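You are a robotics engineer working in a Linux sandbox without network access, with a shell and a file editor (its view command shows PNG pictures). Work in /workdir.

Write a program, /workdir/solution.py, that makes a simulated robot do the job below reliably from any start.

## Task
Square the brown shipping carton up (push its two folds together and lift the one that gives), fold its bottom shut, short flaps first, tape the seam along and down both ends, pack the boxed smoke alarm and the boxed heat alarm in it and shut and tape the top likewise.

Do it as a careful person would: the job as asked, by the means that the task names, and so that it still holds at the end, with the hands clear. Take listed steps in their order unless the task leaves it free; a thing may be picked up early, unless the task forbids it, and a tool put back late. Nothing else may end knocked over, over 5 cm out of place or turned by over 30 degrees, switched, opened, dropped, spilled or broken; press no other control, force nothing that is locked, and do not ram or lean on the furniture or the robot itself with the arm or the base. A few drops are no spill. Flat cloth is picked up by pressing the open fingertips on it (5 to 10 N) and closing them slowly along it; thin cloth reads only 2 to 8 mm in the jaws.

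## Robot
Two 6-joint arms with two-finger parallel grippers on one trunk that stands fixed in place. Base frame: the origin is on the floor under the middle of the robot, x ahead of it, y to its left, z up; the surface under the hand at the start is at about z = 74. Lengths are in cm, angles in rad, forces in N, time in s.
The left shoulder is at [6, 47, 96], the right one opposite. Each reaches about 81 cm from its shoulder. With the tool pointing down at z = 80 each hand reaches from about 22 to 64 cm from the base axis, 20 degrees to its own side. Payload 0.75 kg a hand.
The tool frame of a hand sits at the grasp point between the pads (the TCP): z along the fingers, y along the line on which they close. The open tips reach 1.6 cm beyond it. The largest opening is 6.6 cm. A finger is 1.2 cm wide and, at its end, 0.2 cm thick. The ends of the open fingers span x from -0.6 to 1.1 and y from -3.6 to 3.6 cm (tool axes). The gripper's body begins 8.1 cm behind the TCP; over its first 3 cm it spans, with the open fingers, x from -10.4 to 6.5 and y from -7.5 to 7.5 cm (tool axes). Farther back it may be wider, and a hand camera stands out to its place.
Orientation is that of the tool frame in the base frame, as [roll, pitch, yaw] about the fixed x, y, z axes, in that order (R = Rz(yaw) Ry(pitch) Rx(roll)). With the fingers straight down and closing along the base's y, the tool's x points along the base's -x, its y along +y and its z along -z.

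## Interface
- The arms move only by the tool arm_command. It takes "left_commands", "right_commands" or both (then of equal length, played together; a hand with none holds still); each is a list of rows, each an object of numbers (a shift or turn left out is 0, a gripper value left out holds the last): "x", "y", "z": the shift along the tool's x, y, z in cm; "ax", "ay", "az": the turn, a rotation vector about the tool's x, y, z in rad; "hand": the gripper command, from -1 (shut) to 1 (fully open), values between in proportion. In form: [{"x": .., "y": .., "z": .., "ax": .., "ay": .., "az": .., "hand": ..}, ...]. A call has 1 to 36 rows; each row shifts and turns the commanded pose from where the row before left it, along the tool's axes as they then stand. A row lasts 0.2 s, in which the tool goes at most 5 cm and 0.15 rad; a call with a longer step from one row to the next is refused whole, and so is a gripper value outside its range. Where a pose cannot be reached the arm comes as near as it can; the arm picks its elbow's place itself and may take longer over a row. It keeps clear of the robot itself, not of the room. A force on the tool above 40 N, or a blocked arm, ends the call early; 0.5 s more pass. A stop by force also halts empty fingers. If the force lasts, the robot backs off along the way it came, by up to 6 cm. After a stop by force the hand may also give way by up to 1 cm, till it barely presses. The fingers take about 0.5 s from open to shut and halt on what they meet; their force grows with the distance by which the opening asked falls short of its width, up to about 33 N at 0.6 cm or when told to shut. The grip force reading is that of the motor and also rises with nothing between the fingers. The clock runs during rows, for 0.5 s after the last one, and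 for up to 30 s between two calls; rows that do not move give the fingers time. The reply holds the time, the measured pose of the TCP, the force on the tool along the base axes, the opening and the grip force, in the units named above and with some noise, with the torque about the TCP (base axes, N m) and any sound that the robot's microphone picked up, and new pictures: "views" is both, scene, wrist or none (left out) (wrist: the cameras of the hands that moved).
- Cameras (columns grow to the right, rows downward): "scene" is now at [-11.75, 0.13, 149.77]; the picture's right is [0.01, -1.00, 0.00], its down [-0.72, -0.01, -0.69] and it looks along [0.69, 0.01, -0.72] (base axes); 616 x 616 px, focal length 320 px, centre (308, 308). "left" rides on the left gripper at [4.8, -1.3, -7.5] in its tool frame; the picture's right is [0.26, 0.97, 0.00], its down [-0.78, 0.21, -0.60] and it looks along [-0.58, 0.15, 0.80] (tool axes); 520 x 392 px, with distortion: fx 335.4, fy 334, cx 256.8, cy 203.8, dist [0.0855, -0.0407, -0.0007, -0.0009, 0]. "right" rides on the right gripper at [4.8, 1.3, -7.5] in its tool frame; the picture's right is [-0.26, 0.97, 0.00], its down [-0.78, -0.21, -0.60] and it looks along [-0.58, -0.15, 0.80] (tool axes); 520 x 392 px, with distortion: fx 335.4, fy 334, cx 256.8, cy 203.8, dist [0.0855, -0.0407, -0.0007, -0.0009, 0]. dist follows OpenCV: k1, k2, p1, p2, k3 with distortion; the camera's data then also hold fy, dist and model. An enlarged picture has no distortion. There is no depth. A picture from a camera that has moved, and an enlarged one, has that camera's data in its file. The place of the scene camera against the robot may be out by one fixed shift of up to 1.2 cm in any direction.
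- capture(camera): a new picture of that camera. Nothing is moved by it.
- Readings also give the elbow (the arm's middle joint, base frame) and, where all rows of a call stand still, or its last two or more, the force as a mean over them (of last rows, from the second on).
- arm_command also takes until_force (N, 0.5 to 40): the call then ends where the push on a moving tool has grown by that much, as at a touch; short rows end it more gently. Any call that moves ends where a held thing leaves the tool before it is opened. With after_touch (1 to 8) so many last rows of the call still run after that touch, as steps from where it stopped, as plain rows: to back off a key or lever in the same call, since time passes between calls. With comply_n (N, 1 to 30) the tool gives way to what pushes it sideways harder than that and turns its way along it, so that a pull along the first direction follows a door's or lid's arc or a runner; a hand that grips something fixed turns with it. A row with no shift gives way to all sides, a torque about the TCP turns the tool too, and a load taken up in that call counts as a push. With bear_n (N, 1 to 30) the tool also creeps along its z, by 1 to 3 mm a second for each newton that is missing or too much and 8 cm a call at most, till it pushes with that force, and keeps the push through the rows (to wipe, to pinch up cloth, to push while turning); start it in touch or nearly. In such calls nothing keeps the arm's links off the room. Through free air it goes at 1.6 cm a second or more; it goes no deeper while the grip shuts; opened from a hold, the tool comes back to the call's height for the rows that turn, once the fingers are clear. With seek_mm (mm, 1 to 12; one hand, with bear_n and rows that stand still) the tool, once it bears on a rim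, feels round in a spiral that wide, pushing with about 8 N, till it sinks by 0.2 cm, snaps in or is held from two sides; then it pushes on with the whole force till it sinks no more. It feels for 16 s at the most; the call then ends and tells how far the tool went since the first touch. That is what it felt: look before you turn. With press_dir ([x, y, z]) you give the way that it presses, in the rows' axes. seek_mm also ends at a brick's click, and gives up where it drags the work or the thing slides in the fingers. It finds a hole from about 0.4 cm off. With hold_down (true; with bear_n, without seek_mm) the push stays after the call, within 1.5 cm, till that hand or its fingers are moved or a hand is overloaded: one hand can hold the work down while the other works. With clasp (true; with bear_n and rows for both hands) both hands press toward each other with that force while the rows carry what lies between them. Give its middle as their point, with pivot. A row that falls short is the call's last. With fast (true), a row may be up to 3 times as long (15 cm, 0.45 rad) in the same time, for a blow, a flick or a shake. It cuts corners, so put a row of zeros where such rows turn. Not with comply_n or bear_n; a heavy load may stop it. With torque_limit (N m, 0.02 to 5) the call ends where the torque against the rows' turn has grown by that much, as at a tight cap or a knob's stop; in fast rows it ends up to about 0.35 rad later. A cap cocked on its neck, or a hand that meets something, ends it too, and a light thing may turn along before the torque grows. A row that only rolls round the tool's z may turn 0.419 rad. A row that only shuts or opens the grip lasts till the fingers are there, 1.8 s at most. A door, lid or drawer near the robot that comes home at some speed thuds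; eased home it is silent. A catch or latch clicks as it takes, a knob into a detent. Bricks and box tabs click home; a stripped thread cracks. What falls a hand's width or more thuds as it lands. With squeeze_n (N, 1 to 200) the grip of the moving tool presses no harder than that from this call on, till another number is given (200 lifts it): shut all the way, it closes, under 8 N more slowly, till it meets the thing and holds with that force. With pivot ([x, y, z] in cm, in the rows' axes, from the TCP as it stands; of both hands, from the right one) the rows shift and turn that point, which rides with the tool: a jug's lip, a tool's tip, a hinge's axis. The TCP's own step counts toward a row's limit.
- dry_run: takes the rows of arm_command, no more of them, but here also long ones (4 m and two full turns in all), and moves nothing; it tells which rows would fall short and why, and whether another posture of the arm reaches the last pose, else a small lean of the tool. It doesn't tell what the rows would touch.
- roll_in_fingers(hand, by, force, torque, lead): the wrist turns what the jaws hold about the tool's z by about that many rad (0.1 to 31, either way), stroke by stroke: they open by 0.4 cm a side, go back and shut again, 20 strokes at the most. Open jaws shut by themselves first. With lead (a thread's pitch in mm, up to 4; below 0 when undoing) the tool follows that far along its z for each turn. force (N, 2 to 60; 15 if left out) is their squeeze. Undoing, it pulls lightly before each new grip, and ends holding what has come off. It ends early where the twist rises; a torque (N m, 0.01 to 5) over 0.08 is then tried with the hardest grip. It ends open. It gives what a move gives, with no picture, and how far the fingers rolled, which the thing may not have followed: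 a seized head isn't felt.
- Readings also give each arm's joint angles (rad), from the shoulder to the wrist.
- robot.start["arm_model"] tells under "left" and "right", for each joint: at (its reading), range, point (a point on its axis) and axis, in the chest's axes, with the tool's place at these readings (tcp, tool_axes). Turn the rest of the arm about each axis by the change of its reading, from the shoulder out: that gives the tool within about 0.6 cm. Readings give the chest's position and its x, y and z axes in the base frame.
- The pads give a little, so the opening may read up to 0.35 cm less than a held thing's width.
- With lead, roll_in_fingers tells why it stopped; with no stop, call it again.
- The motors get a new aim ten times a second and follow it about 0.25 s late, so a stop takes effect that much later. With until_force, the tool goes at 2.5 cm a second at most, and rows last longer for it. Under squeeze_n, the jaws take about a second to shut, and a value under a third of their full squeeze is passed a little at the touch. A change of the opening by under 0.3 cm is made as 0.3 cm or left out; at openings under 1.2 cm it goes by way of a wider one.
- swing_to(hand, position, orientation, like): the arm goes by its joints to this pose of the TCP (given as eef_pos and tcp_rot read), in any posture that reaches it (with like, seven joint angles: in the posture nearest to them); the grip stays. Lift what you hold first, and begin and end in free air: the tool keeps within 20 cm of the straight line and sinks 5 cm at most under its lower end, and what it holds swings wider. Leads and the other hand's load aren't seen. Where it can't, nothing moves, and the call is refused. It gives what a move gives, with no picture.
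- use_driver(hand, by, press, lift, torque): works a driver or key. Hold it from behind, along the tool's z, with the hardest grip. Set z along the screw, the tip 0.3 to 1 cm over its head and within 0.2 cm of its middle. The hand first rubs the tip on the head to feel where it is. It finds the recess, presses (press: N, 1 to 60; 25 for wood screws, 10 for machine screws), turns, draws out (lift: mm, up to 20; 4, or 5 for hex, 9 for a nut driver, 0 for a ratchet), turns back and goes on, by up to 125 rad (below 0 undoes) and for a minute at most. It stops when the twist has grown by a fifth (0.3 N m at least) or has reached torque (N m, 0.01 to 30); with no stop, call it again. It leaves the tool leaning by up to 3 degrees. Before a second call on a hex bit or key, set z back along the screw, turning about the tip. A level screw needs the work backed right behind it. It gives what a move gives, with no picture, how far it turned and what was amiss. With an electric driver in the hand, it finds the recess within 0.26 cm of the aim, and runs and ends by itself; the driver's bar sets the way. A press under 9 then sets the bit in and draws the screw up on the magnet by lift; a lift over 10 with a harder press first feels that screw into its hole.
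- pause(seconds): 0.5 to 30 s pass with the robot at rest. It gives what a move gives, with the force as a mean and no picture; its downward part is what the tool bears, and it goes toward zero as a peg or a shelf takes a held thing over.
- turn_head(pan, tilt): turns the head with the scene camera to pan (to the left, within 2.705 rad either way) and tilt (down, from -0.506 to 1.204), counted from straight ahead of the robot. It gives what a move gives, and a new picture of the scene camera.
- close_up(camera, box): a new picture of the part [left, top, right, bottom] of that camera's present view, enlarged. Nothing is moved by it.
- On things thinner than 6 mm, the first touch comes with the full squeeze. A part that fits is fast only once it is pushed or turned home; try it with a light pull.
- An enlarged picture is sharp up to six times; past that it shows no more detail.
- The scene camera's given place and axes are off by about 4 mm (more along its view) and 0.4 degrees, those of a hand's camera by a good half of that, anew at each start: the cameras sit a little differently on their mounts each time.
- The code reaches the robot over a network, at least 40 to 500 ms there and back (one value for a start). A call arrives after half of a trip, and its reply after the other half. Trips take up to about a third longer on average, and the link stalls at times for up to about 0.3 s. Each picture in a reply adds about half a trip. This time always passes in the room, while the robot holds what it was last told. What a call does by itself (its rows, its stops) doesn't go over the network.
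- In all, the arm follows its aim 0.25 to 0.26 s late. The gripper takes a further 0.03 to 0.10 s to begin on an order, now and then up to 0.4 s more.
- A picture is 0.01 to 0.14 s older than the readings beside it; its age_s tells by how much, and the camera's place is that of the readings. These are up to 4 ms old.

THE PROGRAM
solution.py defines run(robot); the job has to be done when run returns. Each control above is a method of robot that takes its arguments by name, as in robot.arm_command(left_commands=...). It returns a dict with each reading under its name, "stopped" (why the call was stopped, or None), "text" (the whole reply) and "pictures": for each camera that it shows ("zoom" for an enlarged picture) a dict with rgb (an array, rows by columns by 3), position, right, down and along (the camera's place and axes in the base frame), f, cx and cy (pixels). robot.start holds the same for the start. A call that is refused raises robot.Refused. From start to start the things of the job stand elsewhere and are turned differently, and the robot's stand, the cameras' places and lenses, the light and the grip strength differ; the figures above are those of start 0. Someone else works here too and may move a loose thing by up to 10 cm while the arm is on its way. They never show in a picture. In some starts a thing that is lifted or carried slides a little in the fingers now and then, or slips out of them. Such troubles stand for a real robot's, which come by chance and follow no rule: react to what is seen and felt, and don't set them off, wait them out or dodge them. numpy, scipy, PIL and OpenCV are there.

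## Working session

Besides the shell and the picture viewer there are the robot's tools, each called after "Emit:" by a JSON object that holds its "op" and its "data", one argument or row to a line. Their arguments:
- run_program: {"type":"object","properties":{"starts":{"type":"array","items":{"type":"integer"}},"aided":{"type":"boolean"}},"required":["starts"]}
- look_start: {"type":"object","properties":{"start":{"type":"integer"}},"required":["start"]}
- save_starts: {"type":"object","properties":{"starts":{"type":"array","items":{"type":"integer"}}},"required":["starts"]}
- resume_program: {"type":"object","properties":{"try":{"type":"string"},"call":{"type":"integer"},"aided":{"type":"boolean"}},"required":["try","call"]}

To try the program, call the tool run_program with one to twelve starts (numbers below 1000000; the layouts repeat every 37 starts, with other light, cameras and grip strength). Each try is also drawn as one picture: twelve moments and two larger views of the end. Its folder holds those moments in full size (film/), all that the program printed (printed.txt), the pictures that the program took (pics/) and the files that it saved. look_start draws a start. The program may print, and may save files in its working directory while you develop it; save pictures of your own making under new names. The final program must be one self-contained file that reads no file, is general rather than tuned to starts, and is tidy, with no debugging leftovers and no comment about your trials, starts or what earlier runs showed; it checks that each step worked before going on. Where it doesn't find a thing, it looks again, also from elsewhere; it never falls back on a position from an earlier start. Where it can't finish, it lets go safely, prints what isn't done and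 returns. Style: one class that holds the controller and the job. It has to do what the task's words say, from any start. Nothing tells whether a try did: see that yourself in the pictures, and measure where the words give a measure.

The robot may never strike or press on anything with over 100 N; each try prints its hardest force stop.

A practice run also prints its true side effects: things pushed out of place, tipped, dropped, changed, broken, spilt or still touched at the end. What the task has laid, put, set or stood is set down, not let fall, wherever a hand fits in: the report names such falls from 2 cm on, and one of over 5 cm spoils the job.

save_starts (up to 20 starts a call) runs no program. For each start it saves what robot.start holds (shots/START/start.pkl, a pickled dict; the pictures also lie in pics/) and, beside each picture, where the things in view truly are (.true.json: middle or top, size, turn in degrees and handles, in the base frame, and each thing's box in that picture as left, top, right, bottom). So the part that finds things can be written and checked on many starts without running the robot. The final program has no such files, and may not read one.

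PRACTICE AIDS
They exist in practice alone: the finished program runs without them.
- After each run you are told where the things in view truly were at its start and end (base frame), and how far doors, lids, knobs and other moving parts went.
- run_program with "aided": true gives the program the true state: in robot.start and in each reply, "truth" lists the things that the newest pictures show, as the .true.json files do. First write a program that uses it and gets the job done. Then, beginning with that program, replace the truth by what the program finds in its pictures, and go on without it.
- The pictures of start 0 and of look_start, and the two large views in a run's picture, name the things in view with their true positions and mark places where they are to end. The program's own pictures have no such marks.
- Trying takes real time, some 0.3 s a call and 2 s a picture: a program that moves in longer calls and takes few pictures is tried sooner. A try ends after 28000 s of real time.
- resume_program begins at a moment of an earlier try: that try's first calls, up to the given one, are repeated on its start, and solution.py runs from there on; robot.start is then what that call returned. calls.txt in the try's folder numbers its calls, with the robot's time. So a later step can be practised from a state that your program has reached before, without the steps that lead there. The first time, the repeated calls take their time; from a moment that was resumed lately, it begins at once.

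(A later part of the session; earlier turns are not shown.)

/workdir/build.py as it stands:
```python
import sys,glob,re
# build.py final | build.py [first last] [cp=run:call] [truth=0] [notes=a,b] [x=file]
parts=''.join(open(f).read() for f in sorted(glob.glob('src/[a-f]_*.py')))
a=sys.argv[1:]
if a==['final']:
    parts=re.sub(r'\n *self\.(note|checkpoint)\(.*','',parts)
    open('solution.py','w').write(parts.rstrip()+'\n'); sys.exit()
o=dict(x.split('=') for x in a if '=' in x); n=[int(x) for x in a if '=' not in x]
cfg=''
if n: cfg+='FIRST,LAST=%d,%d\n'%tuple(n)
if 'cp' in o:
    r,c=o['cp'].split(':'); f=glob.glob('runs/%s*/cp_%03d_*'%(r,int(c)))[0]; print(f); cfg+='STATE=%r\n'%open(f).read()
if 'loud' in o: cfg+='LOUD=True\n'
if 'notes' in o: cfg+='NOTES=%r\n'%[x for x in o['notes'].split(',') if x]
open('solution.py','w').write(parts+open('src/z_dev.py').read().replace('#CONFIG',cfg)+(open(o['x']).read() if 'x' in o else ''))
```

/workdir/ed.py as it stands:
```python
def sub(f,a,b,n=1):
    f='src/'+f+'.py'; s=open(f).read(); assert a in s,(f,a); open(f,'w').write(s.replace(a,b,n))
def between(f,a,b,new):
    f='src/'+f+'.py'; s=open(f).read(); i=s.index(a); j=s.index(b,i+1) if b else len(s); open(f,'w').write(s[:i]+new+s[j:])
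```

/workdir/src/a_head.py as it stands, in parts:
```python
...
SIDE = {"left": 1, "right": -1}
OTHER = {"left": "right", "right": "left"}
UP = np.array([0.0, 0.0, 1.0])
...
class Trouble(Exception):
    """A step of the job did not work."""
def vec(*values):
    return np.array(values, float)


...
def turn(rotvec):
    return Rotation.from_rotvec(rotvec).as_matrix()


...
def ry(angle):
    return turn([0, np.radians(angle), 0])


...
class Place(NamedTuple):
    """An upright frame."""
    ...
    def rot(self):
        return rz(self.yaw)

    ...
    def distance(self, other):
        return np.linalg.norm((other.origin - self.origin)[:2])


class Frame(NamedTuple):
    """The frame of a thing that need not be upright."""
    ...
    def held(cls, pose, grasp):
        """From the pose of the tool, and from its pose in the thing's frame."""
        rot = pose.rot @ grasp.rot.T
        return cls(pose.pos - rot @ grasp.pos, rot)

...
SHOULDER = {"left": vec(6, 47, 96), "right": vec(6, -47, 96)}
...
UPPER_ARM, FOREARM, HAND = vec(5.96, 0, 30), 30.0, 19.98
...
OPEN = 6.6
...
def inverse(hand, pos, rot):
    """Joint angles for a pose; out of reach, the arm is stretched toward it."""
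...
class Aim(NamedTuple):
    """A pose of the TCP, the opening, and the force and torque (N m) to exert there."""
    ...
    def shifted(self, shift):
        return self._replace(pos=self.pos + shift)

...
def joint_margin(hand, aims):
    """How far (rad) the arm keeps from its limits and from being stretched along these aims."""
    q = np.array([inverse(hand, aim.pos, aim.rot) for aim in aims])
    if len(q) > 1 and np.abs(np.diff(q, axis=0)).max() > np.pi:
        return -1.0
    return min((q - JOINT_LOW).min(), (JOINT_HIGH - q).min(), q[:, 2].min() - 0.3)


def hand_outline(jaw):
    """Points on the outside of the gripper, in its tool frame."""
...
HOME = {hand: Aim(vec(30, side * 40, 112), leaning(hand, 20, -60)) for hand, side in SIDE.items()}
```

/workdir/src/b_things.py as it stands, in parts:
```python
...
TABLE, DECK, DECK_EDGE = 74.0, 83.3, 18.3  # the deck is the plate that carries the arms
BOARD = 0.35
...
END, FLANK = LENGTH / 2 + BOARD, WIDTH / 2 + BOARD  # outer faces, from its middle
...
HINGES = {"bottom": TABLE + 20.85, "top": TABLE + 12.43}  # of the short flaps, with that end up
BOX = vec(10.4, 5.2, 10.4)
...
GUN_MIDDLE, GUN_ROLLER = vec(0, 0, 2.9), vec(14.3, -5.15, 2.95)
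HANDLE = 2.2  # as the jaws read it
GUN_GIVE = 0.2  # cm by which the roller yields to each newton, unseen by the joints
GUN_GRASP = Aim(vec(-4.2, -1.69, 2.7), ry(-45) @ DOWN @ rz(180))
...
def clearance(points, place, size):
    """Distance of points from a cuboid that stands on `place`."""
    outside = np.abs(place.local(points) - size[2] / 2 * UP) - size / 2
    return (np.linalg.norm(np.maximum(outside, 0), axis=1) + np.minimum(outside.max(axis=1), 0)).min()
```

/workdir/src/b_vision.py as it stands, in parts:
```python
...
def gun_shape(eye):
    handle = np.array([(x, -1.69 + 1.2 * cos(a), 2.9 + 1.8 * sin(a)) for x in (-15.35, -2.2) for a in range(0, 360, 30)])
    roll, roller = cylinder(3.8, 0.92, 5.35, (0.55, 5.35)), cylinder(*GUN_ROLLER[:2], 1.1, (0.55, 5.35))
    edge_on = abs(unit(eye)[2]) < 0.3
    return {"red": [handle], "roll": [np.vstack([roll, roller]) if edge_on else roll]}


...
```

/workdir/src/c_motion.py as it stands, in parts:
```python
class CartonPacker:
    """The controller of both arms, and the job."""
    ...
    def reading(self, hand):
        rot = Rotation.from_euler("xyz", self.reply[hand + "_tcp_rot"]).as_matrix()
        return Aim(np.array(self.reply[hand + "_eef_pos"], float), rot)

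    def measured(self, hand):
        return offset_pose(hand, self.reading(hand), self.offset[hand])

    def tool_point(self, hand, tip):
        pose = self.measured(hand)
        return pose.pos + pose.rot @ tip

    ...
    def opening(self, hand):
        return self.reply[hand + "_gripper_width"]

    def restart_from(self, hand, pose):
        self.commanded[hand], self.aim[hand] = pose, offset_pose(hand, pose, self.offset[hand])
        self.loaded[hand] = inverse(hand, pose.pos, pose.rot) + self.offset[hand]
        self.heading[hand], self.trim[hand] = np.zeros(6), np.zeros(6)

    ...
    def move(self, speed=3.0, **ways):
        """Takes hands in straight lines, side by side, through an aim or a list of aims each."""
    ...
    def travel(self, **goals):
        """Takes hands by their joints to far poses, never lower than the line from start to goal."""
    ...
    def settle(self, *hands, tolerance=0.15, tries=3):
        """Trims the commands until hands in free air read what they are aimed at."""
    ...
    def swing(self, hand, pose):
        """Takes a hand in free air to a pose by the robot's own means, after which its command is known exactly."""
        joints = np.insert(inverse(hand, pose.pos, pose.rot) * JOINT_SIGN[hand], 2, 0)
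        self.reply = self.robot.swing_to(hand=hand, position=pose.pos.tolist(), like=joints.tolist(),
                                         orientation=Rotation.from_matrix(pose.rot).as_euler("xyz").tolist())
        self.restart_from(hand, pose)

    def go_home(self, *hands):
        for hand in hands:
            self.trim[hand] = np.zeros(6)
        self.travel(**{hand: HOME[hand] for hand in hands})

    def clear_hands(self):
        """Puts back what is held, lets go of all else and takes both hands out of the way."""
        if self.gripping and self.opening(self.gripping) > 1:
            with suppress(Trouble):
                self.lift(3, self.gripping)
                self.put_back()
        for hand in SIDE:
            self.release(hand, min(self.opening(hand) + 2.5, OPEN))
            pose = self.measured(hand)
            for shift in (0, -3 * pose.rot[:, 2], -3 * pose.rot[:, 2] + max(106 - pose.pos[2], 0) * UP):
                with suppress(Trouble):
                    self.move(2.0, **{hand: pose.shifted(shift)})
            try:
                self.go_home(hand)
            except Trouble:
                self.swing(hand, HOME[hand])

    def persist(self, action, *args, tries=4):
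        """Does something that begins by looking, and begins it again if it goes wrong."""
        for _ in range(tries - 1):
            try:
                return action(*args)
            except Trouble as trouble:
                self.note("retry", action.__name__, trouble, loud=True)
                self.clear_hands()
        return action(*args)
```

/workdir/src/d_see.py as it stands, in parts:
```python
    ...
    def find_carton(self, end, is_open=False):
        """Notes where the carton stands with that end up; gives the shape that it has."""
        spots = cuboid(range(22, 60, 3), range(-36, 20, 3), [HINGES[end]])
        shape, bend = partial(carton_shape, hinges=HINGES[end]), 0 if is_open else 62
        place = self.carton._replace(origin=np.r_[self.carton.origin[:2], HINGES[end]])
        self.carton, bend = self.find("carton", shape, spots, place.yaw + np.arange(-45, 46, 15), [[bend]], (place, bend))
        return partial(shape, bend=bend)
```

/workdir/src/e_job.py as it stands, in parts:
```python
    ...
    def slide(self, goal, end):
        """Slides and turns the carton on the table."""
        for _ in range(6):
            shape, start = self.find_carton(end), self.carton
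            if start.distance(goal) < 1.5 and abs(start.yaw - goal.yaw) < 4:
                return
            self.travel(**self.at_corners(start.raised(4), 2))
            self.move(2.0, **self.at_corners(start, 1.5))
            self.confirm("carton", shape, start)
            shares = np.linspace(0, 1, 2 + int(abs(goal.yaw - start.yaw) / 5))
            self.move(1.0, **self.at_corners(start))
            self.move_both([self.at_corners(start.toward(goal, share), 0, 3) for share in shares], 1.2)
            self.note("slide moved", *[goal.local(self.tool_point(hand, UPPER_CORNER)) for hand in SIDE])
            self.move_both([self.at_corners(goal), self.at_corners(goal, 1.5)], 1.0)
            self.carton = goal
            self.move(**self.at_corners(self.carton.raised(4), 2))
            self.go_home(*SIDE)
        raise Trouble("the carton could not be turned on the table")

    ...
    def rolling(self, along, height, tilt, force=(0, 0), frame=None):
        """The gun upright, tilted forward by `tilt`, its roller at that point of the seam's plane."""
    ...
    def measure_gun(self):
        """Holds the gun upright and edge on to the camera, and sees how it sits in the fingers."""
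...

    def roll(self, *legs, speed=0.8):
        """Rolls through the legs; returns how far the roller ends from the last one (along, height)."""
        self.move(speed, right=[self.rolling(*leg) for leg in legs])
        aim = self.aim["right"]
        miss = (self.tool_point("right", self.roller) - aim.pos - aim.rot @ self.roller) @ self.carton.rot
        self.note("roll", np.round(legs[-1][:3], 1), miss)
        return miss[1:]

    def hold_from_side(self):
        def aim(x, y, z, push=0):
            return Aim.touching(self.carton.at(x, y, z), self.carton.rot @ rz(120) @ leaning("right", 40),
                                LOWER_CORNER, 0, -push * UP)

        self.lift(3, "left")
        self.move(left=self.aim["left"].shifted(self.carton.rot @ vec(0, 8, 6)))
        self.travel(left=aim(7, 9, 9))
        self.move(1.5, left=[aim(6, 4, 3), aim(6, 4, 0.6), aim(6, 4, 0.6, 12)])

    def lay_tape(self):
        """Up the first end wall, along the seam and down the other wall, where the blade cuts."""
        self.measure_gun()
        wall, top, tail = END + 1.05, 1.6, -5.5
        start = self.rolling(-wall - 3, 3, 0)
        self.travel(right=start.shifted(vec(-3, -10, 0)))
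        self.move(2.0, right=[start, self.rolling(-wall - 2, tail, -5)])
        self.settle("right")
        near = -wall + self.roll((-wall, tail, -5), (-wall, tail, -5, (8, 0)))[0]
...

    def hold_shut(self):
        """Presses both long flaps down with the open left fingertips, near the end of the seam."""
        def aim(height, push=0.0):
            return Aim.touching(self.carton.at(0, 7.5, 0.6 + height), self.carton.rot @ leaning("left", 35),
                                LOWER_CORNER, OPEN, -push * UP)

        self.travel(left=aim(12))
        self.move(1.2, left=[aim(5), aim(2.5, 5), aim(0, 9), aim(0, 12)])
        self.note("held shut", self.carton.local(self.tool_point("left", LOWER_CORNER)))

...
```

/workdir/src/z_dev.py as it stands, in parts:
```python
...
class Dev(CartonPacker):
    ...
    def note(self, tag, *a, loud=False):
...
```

View /workdir/m.png

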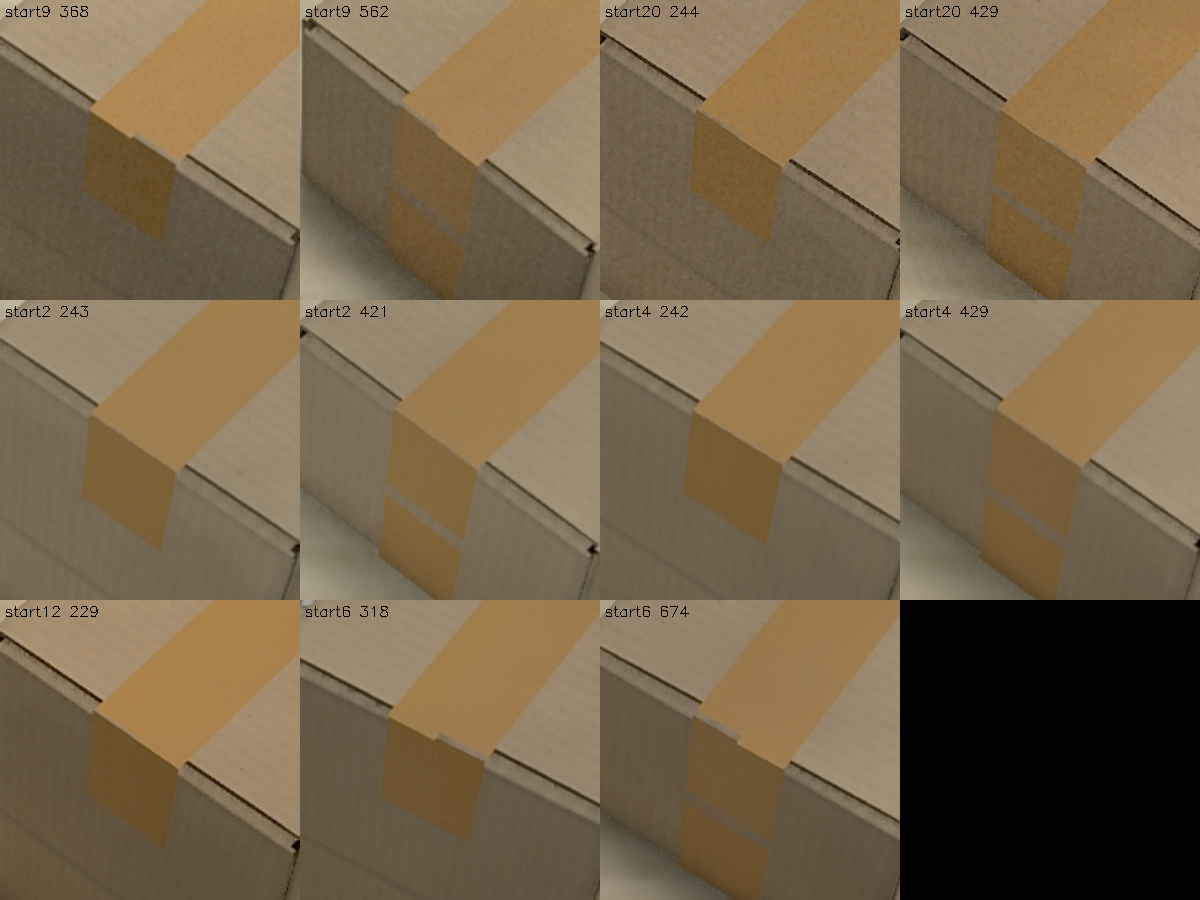

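```bash
cd /workdir && grep -v "tip " runs/101_start6/log.txt | sed -n '/taping the top/,$p' | grep -v " roll " | cut -c1-150 | head -48; cat > k7.py <<'E'
import glob
exec(''.join(open(f).read() for f in sorted(glob.glob('src/[a-e]_*.py'))))
np.set_printoptions(precision=2,suppress=True,linewidth=170)
J=CartonPacker.__new__(CartonPacker)
J.gun_grasp=Aim(vec(-4.75,-1.69,2.7),ry(-7.5)@GUN_GRASP.rot)
for e in HINGES:
  for yaw in (43,45,49,53,56):
    J.carton=Place(vec(37.5,-14.5,HINGES[e]),yaw)
    print(e,yaw,'start',np.array([joint_margin('right',[J.rolling(-13.4,h,-5,(8,0))]) for h in (-5,1)]),'far',np.array([joint_margin('right',[J.rolling(13.4,h,t,(-8,0)) for h in (1,-5)]) for t in (30,48,60,66,72,80)]),inverse('right',*J.rolling(13.4,-5,66,(-8,0))[:2]))
E
python3 k7.py
```

```text
== 428 t=1001 10 taping the top
429 seen carton (38.8 -4.7 86.4|4) 0.91 76.17  ERR 0.39 0.60 -0.5 | (38.4 -5.3 80.5|5) wall - B - - - - T - 89 49 53
432 still (38.8 -4.7 86.4|4) (38.8 -4.7 86.4|4) 462.58 462.85 0.89  
434 slide moved [ 6.13 10.68 -1.33] [ -5.64 -10.54  -1.85]  
438 seen carton (37.7 -14.6 86.4|51) 0.82 27.87  ERR 0.62 0.05 1.1 | (37.1 -14.7 80.5|49) wall - B - 90 - 90 T 89 89 49 52
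439 seen carton (37.6 -14.5 86.4|50) 0.82 26.60  ERR 0.50 0.15 0.9 | (37.1 -14.7 80.5|49) wall - B - 90 - 90 T 89 89 49 52
440 taped -1.00  
442 held shut [0.03 7.63 0.48]  
443 seen carton (37.6 -14.4 86.4|50) 0.50 26.65  ERR 0.51 0.28 0.6 | (37.1 -14.7 80.5|49) [27.8 -6.8 80.5] [ 31.3 -21.1  80.5] wall 92 B - - - 90 T 90
445 seen tape gun (42.8 -53.6 74.0|4) 0.92  ERR -0.22 0.52 0.0
451 still (42.8 -53.6 74.0|4) (42.8 -53.5 74.0|4) 152.33 152.68 0.88  
460 gun held [-4.36 -1.69  2.92] [ 0.   -3.37  0.  ] 0.48  
472 on top  
479 far edge  
500 seen carton (38.2 -14.3 86.4|54) 0.83 27.03  ERR 0.49 0.21 0.4 | (37.8 -14.5 80.5|53) wall - B - - - 90 T 90 90 90 90
501 taped -1.00  
502 retry tape the tape has a gap  | (37.8 -14.5 80.5|53) wall - B - - - 90 T 90 90 90 90
513 seen carton (38.2 -14.3 86.4|54) 0.83 25.52  ERR 0.44 0.22 0.8 | (37.8 -14.5 80.5|53) wall - B - - - 90 T 90 90 90 90
516 still (38.2 -14.3 86.4|54) (37.9 -14.0 86.4|53) 446.11 448.06 0.77  
518 slide moved [ 6.01 10.83 -1.48] [ -5.51 -10.64  -1.82]  
522 seen carton (37.8 -14.2 86.4|53) 0.83 27.24  ERR 0.47 0.13 1.0 | (37.3 -14.4 80.5|52) wall - B - - - 90 T 90 90 90 90
525 still (37.8 -14.2 86.4|53) (37.6 -14.0 86.4|52) 444.62 446.51 0.77  
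527 slide moved [ 5.92 10.84 -1.38] [ -5.48 -10.65  -1.85]  
531 seen carton (37.6 -14.2 86.4|53) 0.82 27.37  ERR 0.33 0.30 0.8 | (37.2 -14.4 80.5|52) wall - B - - - 90 T 90 90 90 90
534 still (37.6 -14.2 86.4|53) (37.5 -14.0 86.4|53) 446.08 446.69 0.78  
536 slide moved [ 5.78 10.84 -1.28] [ -5.47 -10.61  -1.89]  
540 seen carton (37.6 -14.3 86.4|53) 0.82 26.38  ERR 0.41 0.22 0.8 | (37.1 -14.6 80.5|52) wall - B - - - 90 T 90 90 90 90
543 still (37.6 -14.3 86.4|53) (37.4 -14.1 86.4|53) 444.75 445.97 0.77  
545 slide moved [ 5.71 10.88 -1.26] [ -5.49 -10.61  -1.94]  
549 seen carton (37.6 -14.3 86.4|53) 0.82 26.69  ERR 0.41 0.26 0.8 | (37.1 -14.6 80.5|53) wall - B - - - 90 T 90 90 90 90
552 still (37.6 -14.3 86.4|53) (37.4 -14.1 86.4|53) 442.85 444.26 0.77  
554 slide moved [ 5.7  10.83 -1.29] [ -5.47 -10.58  -1.93]  
558 seen carton (37.6 -14.4 86.4|54) 0.82 25.03  ERR 0.43 0.12 1.1 | (37.1 -14.6 80.5|52) wall - B - - - 90 T 90 90 90 90
561 still (37.6 -14.4 86.4|54) (37.3 -14.1 86.4|53) 442.33 443.64 0.77  
563 slide moved [ 5.65 10.77 -1.25] [ -5.44 -10.7   -1.9 ]  
567 retry tape the carton could not be turned on the table  | (37.1 -14.6 80.5|53) wall - B - - - 90 T 90 90 90 90
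578 seen carton (37.6 -14.4 86.4|53) 0.82 28.19  ERR 0.40 0.20 0.8 | (37.1 -14.6 80.5|53) wall - B - - - 90 T 90 90 90 90
581 still (37.6 -14.4 86.4|53) (37.3 -14.2 86.4|53) 445.30 446.64 0.78  
583 slide moved [ 5.66 10.77 -1.27] [ -5.43 -10.71  -1.94]  
587 seen carton (37.6 -14.5 86.4|53) 0.82 25.32  ERR 0.42 0.20 0.8 | (37.1 -14.6 80.5|53) wall - B - - - 90 T 90 90 90 90
590 still (37.6 -14.5 86.4|53) (37.4 -14.2 86.4|53) 443.65 445.00 0.77  
592 slide moved [ 5.57 10.76 -1.2 ] [ -5.44 -10.7   -1.9 ]  
596 seen carton (37.6 -14.5 86.4|53) 0.82 27.40  ERR 0.41 0.18 0.8 | (37.1 -14.7 80.5|53) wall - B - - - 90 T 90 90 90 90
599 still (37.6 -14.5 86.4|53) (37.4 -14.3 86.4|53) 442.44 443.67 0.77  
601 slide moved [ 5.56 10.73 -1.23] [ -5.55 -10.74  -1.94]  
605 seen carton (37.6 -14.6 86.4|54) 0.82 24.84  ERR 0.49 0.15 0.9 | (37.1 -14.8 80.5|53) wall - B - - - 90 T 90 90 90 90
608 still (37.6 -14.6 86.4|54) (37.4 -14.4 86.4|53) 441.33 443.33 0.76  
610 slide moved [ 5.55 10.66 -1.27] [ -5.49 -10.77  -1.97]  
bottom 43 start [0.88 1.03] far [0.69 0.5  0.37 0.29 0.2  0.08] [ 1.69  0.87  0.79 -1.21  1.77  0.44]
bottom 45 start [0.91 1.01] far [0.73 0.54 0.44 0.4  0.31 0.17] [ 1.71  0.81  0.92 -1.21  1.73  0.49]
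bottom 49 start [0.95 0.96] far [0.79 0.61 0.51 0.47 0.43 0.31] [ 1.75  0.7   1.12 -1.2   1.67  0.56]
bottom 53 start [1.   0.88] far [0.85 0.67 0.58 0.53 0.49 0.41] [ 1.78  0.6   1.29 -1.21  1.61  0.62]
bottom 56 start [1.02 0.82] far [0.89 0.72 0.62 0.57 0.53 0.48] [ 1.81  0.54  1.41 -1.22  1.57  0.66]
top 43 start [0.64 0.81] far [ 0.89  0.6   0.38  0.26  0.13 -0.07] [ 1.69  0.96  0.91 -1.18  1.69  0.63]
top 45 start [0.66 0.83] far [0.92 0.64 0.43 0.31 0.19 0.02] [ 1.71  0.91  1.02 -1.18  1.66  0.67]
top 49 start [0.71 0.88] far [0.98 0.72 0.52 0.41 0.3  0.15] [ 1.75  0.81  1.21 -1.19  1.59  0.75]
top 53 start [0.76 0.93] far [0.92 0.79 0.6  0.49 0.39 0.25] [ 1.78  0.73  1.37 -1.21  1.54  0.81]
top 56 start [0.8  0.96] far [0.88 0.85 0.65 0.55 0.45 0.31] [ 1.81  0.67  1.48 -1.23  1.5   0.85]
```

```bash
cd /workdir && cat > k7.py <<'E'
import glob
exec(''.join(open(f).read() for f in sorted(glob.glob('src/[a-e]_*.py'))))
np.set_printoptions(precision=1,suppress=True,linewidth=170)
J=CartonPacker.__new__(CartonPacker)
J.gun_grasp=Aim(vec(-4.75,-1.69,2.7),ry(-7.5)@GUN_GRASP.rot)
G=np.vstack(sum(gun_shape(UP).values(),[]))
for e in HINGES:
  for yaw in (45,50,56):
    J.carton=Place(vec(37.5,-14.5,HINGES[e]),yaw); out=[]
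    for t in (60,64,68):
        a=J.rolling(16.4,-5,t); P=a.pos+hand_outline(2.2)@a.rot.T; F=Frame.held(a,J.gun_grasp); P=np.vstack([P,F.origin+G@F.rot.T])
        q=inverse('right',a.pos,a.rot); up=turn([0,0,q[0]])@turn([0,q[1],0]); el=SHOULDER['right']+up@UPPER_ARM; wr=a.pos-HAND*a.rot[:,2]
        arm=np.linspace(el,wr,20)
        out.append((P[P[:,0]<19,2].min()-DECK,clearance(P,Place(vec(9,0,DECK),90),BOX),clearance(P,Place(vec(-2,0,DECK),90),BOX),min(clearance(arm,Place(vec(x,0,DECK),90),BOX) for x in (-2,9))))
    print(e,yaw,np.array(out).tolist() and ' | '.join(str(np.array(o)) for o in out))
E
python3 k7.py
```

```text
bottom 45 [11.9  5.8  7.3 16.7] | [11.4  5.1  6.2 14.7] | [10.8  4.3  5.5 12.6]
bottom 50 [11.7  5.1  5.6 16.6] | [11.3  4.2  4.  14.6] | [10.8  3.7  2.5 12.7]
bottom 56 [11.7  4.   4.7 16.7] | [11.3  3.3  3.  14.8] | [10.8  2.6  1.4 13. ]
top 45 [ 3.5 -0.9  3.2  8.8] | [ 2.9 -0.4  2.7  7.1] | [2.4 0.  3.1 5.2]
top 50 [ 3.3 -1.1  1.4  8.2] | [ 2.9 -1.   0.8  6.3] | [ 2.4 -1.  -0.4  4.8]
top 56 [ 3.3 -1.9 -0.8  8.4] | [ 2.9 -2.4 -1.3  6.8] | [ 2.4 -2.4 -1.7  5.6]
```

```bash
cd /workdir && cat > /tmp/p.py <<'E'
import sys; sys.path.insert(0,'/workdir')
from ed import *
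between('e_job','    def roll(self','    def hold_from_side','''    def roll(self, *legs, speed=0.8, limit=2.8):
        """Rolls through the legs; gives how far the roller ends from the last one (along, height)."""
        self.move(speed, right=[self.rolling(*leg) for leg in legs])
        aim = self.aim["right"]
        miss = (self.tool_point("right", self.roller) - aim.pos - aim.rot @ self.roller) @ self.carton.rot
        self.note("roll", np.round(legs[-1][:3], 1), miss)
        if np.linalg.norm(miss) > limit:
            raise Trouble("the roller left its track")
        return miss[1:]

''')
between('e_job','    def lay_tape','    def hold_shut','''    def roll_up(self):
        """Sticks the tape low on the first end wall and rolls up over its edge; gives the roller's place there."""
        wall, press = -END - ROLLER, (8, 0)
        start = self.rolling(wall - 3, 3, 0)
        self.travel(right=start.shifted(vec(-3, -10, 0)))
        self.move(2.0, right=[start, self.rolling(wall - 2, TAIL, -5)])
        self.settle("right")
        self.heard.clear()
        wall += self.roll((wall, TAIL, -5), (wall, TAIL, -5, press))[0]
        wall += self.roll((wall, TAIL, -5, press), (wall, -1.5, -5, press))[0]
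        for height in np.arange(0, 3.7, 0.4):
            if self.roll((wall, height, -5, press), limit=7)[0] > 2:
                break
        if self.heard[-2:] != ["rip", "rip"]:
            raise Trouble("the tape did not stick to the first end wall")
        top = ROLLER + 1.5 * BOARD
        top += self.roll((wall + 3.2, height, -5), (wall + 3.2, top, -5, (0, -8)))[1]
        return wall + END + ROLLER, top

    def roll_down(self, edge, top):
        """Rolls over the far edge and down the wall, and tilts the gun back until its blade cuts."""
        press = -8, 0
        for along in edge + np.arange(-0.5, 3, 0.5):
            if self.roll((along, top, 56, (0, -8)))[1] < -0.7:
                break
        self.note("far edge")
        wall, low = along + 0.3, top - ROLLER - 1.5 * BOARD + TAIL
        wall += self.roll((wall, top - 1.5, 62, (-4, -3)), (wall, top - 2.5, 65, press))[0]
        miss = self.roll((wall, low, 65, press))
        wall, low = vec(wall, low) + miss * vec(1, -1)
        self.heard.clear()
        for tilt in (56, *range(48, 20, -4)):
            self.roll((wall, low, tilt, (-5, 0)), limit=4)
            if "snap" in self.heard:
                break
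        self.roll((wall + 1, low, tilt), (wall + 3, low, tilt), (wall + 3, 6, 30), speed=1.5)

    def lay_tape(self):
        self.measure_gun()
        middle, top = self.roll_up()
        top += self.roll((middle - 3, top, -5, (1, -8)))[1]
        self.note("on top")
        self.hold_from_side()
        top += self.roll((middle + 5, top, 17, (1, -8)), (middle + 9, top, 35, (1, -8)))[1]
        top += self.roll((middle + END - 1.5, top, 50, (1, -8)), limit=4)[1]
        self.roll_down(middle + END, top)

''')
sub('b_things','HANDLE = 2.2','ROLLER, TAIL = 1.05, -4.7  # its radius, and its height at the ends of a strip\nHANDLE = 2.2')
sub('e_job','''        for _ in range(6):
            shape, start = self.find_carton(end), self.carton
            if start.distance(goal) < 1.5 and abs(start.yaw - goal.yaw) < 4:
''','''        for leeway in (1, 1, 1.3, 1.6, 2, 2):
            shape, start = self.find_carton(end), self.carton
            if start.distance(goal) < 1.5 * leeway and abs(start.yaw - goal.yaw) < 4.5 * leeway:
''')
between('c_motion','    def clear_hands','    def persist','''    def retreat(self, hand):
        """Lets go of whatever a hand touches and takes it out of the way."""
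        self.restart_from(hand, self.reading(hand))
        pose = self.aim[hand]._replace(jaw=min(self.opening(hand) + 2.5, OPEN))
        back = -3 * pose.rot[:, 2]
        for shift in (0.3 * UP, back, back + max(106 - pose.pos[2], 0) * UP):
            with suppress(Trouble):
                self.move(2.0, **{hand: [pose.shifted(shift)] * 2})
        try:
            self.go_home(hand)
        except Trouble:
            self.swing(hand, HOME[hand])

    def clear_hands(self):
        """Puts back what is held and takes both hands out of the way."""
        holder = self.gripping if self.gripping and self.opening(self.gripping) > 1 else None
        self.gripping = holder
        if holder:
            for height in (5, 116 - 5 - self.measured(holder).pos[2]):
                with suppress(Trouble):
                    self.move(2.0, **{holder: self.measured(holder).shifted(max(height, 0) * UP)})
            self.retreat(OTHER[holder])
            with suppress(Trouble):
                self.put_back()
        self.gripping = None
        for hand in SIDE:
            if np.linalg.norm(self.measured(hand).pos - HOME[hand].pos) > 3:
                self.retreat(hand)

''')
E
python3 /tmp/p.py; grep -n "restart_from" src/*.py
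```

```text
src/c_motion.py:21:            self.restart_from(hand, self.reading(hand))
src/c_motion.py:43:    def restart_from(self, hand, pose):
src/c_motion.py:90:            self.restart_from(hand, self.reading(hand))
src/c_motion.py:185:        self.restart_from(hand, pose)
src/c_motion.py:194:        self.restart_from(hand, self.reading(hand))
```

```bash
cd /workdir && cat > /tmp/p.py <<'E'
import sys; sys.path.insert(0,'/workdir')
from ed import *
sub('c_motion','''        self.restart_from(hand, self.reading(hand))
        pose = self.aim[hand]._replace(jaw=min''','''        pose = self.measured(hand)._replace(jaw=min''')
sub('c_motion','''        holder = self.gripping if self.gripping and self.opening(self.gripping) > 1 else None
        self.gripping = holder
        if holder:
            for height in (5, 116 - 5 - self.measured(holder).pos[2]):
                with suppress(Trouble):
                    self.move(2.0, **{holder: self.measured(holder).shifted(max(height, 0) * UP)})
''','''        holder = self.gripping
        if holder and self.opening(holder) > 1:
            pose = self.measured(holder)
            for height in (5, max(116 - pose.pos[2], 5)):
                with suppress(Trouble):
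                    self.move(2.0, **{holder: pose.shifted(height * UP)})
''')
sub('c_motion','''            if np.linalg.norm(self.measured(hand).pos - HOME[hand].pos) > 3:
                self.retreat(hand)
''','''            if np.linalg.norm(self.measured(hand).pos - HOME[hand].pos) > 3:
                self.retreat(hand)
''')
E
python3 /tmp/p.py; python3 build.py notes=x && python3 -c "import solution"
```

```text
(no output)
```

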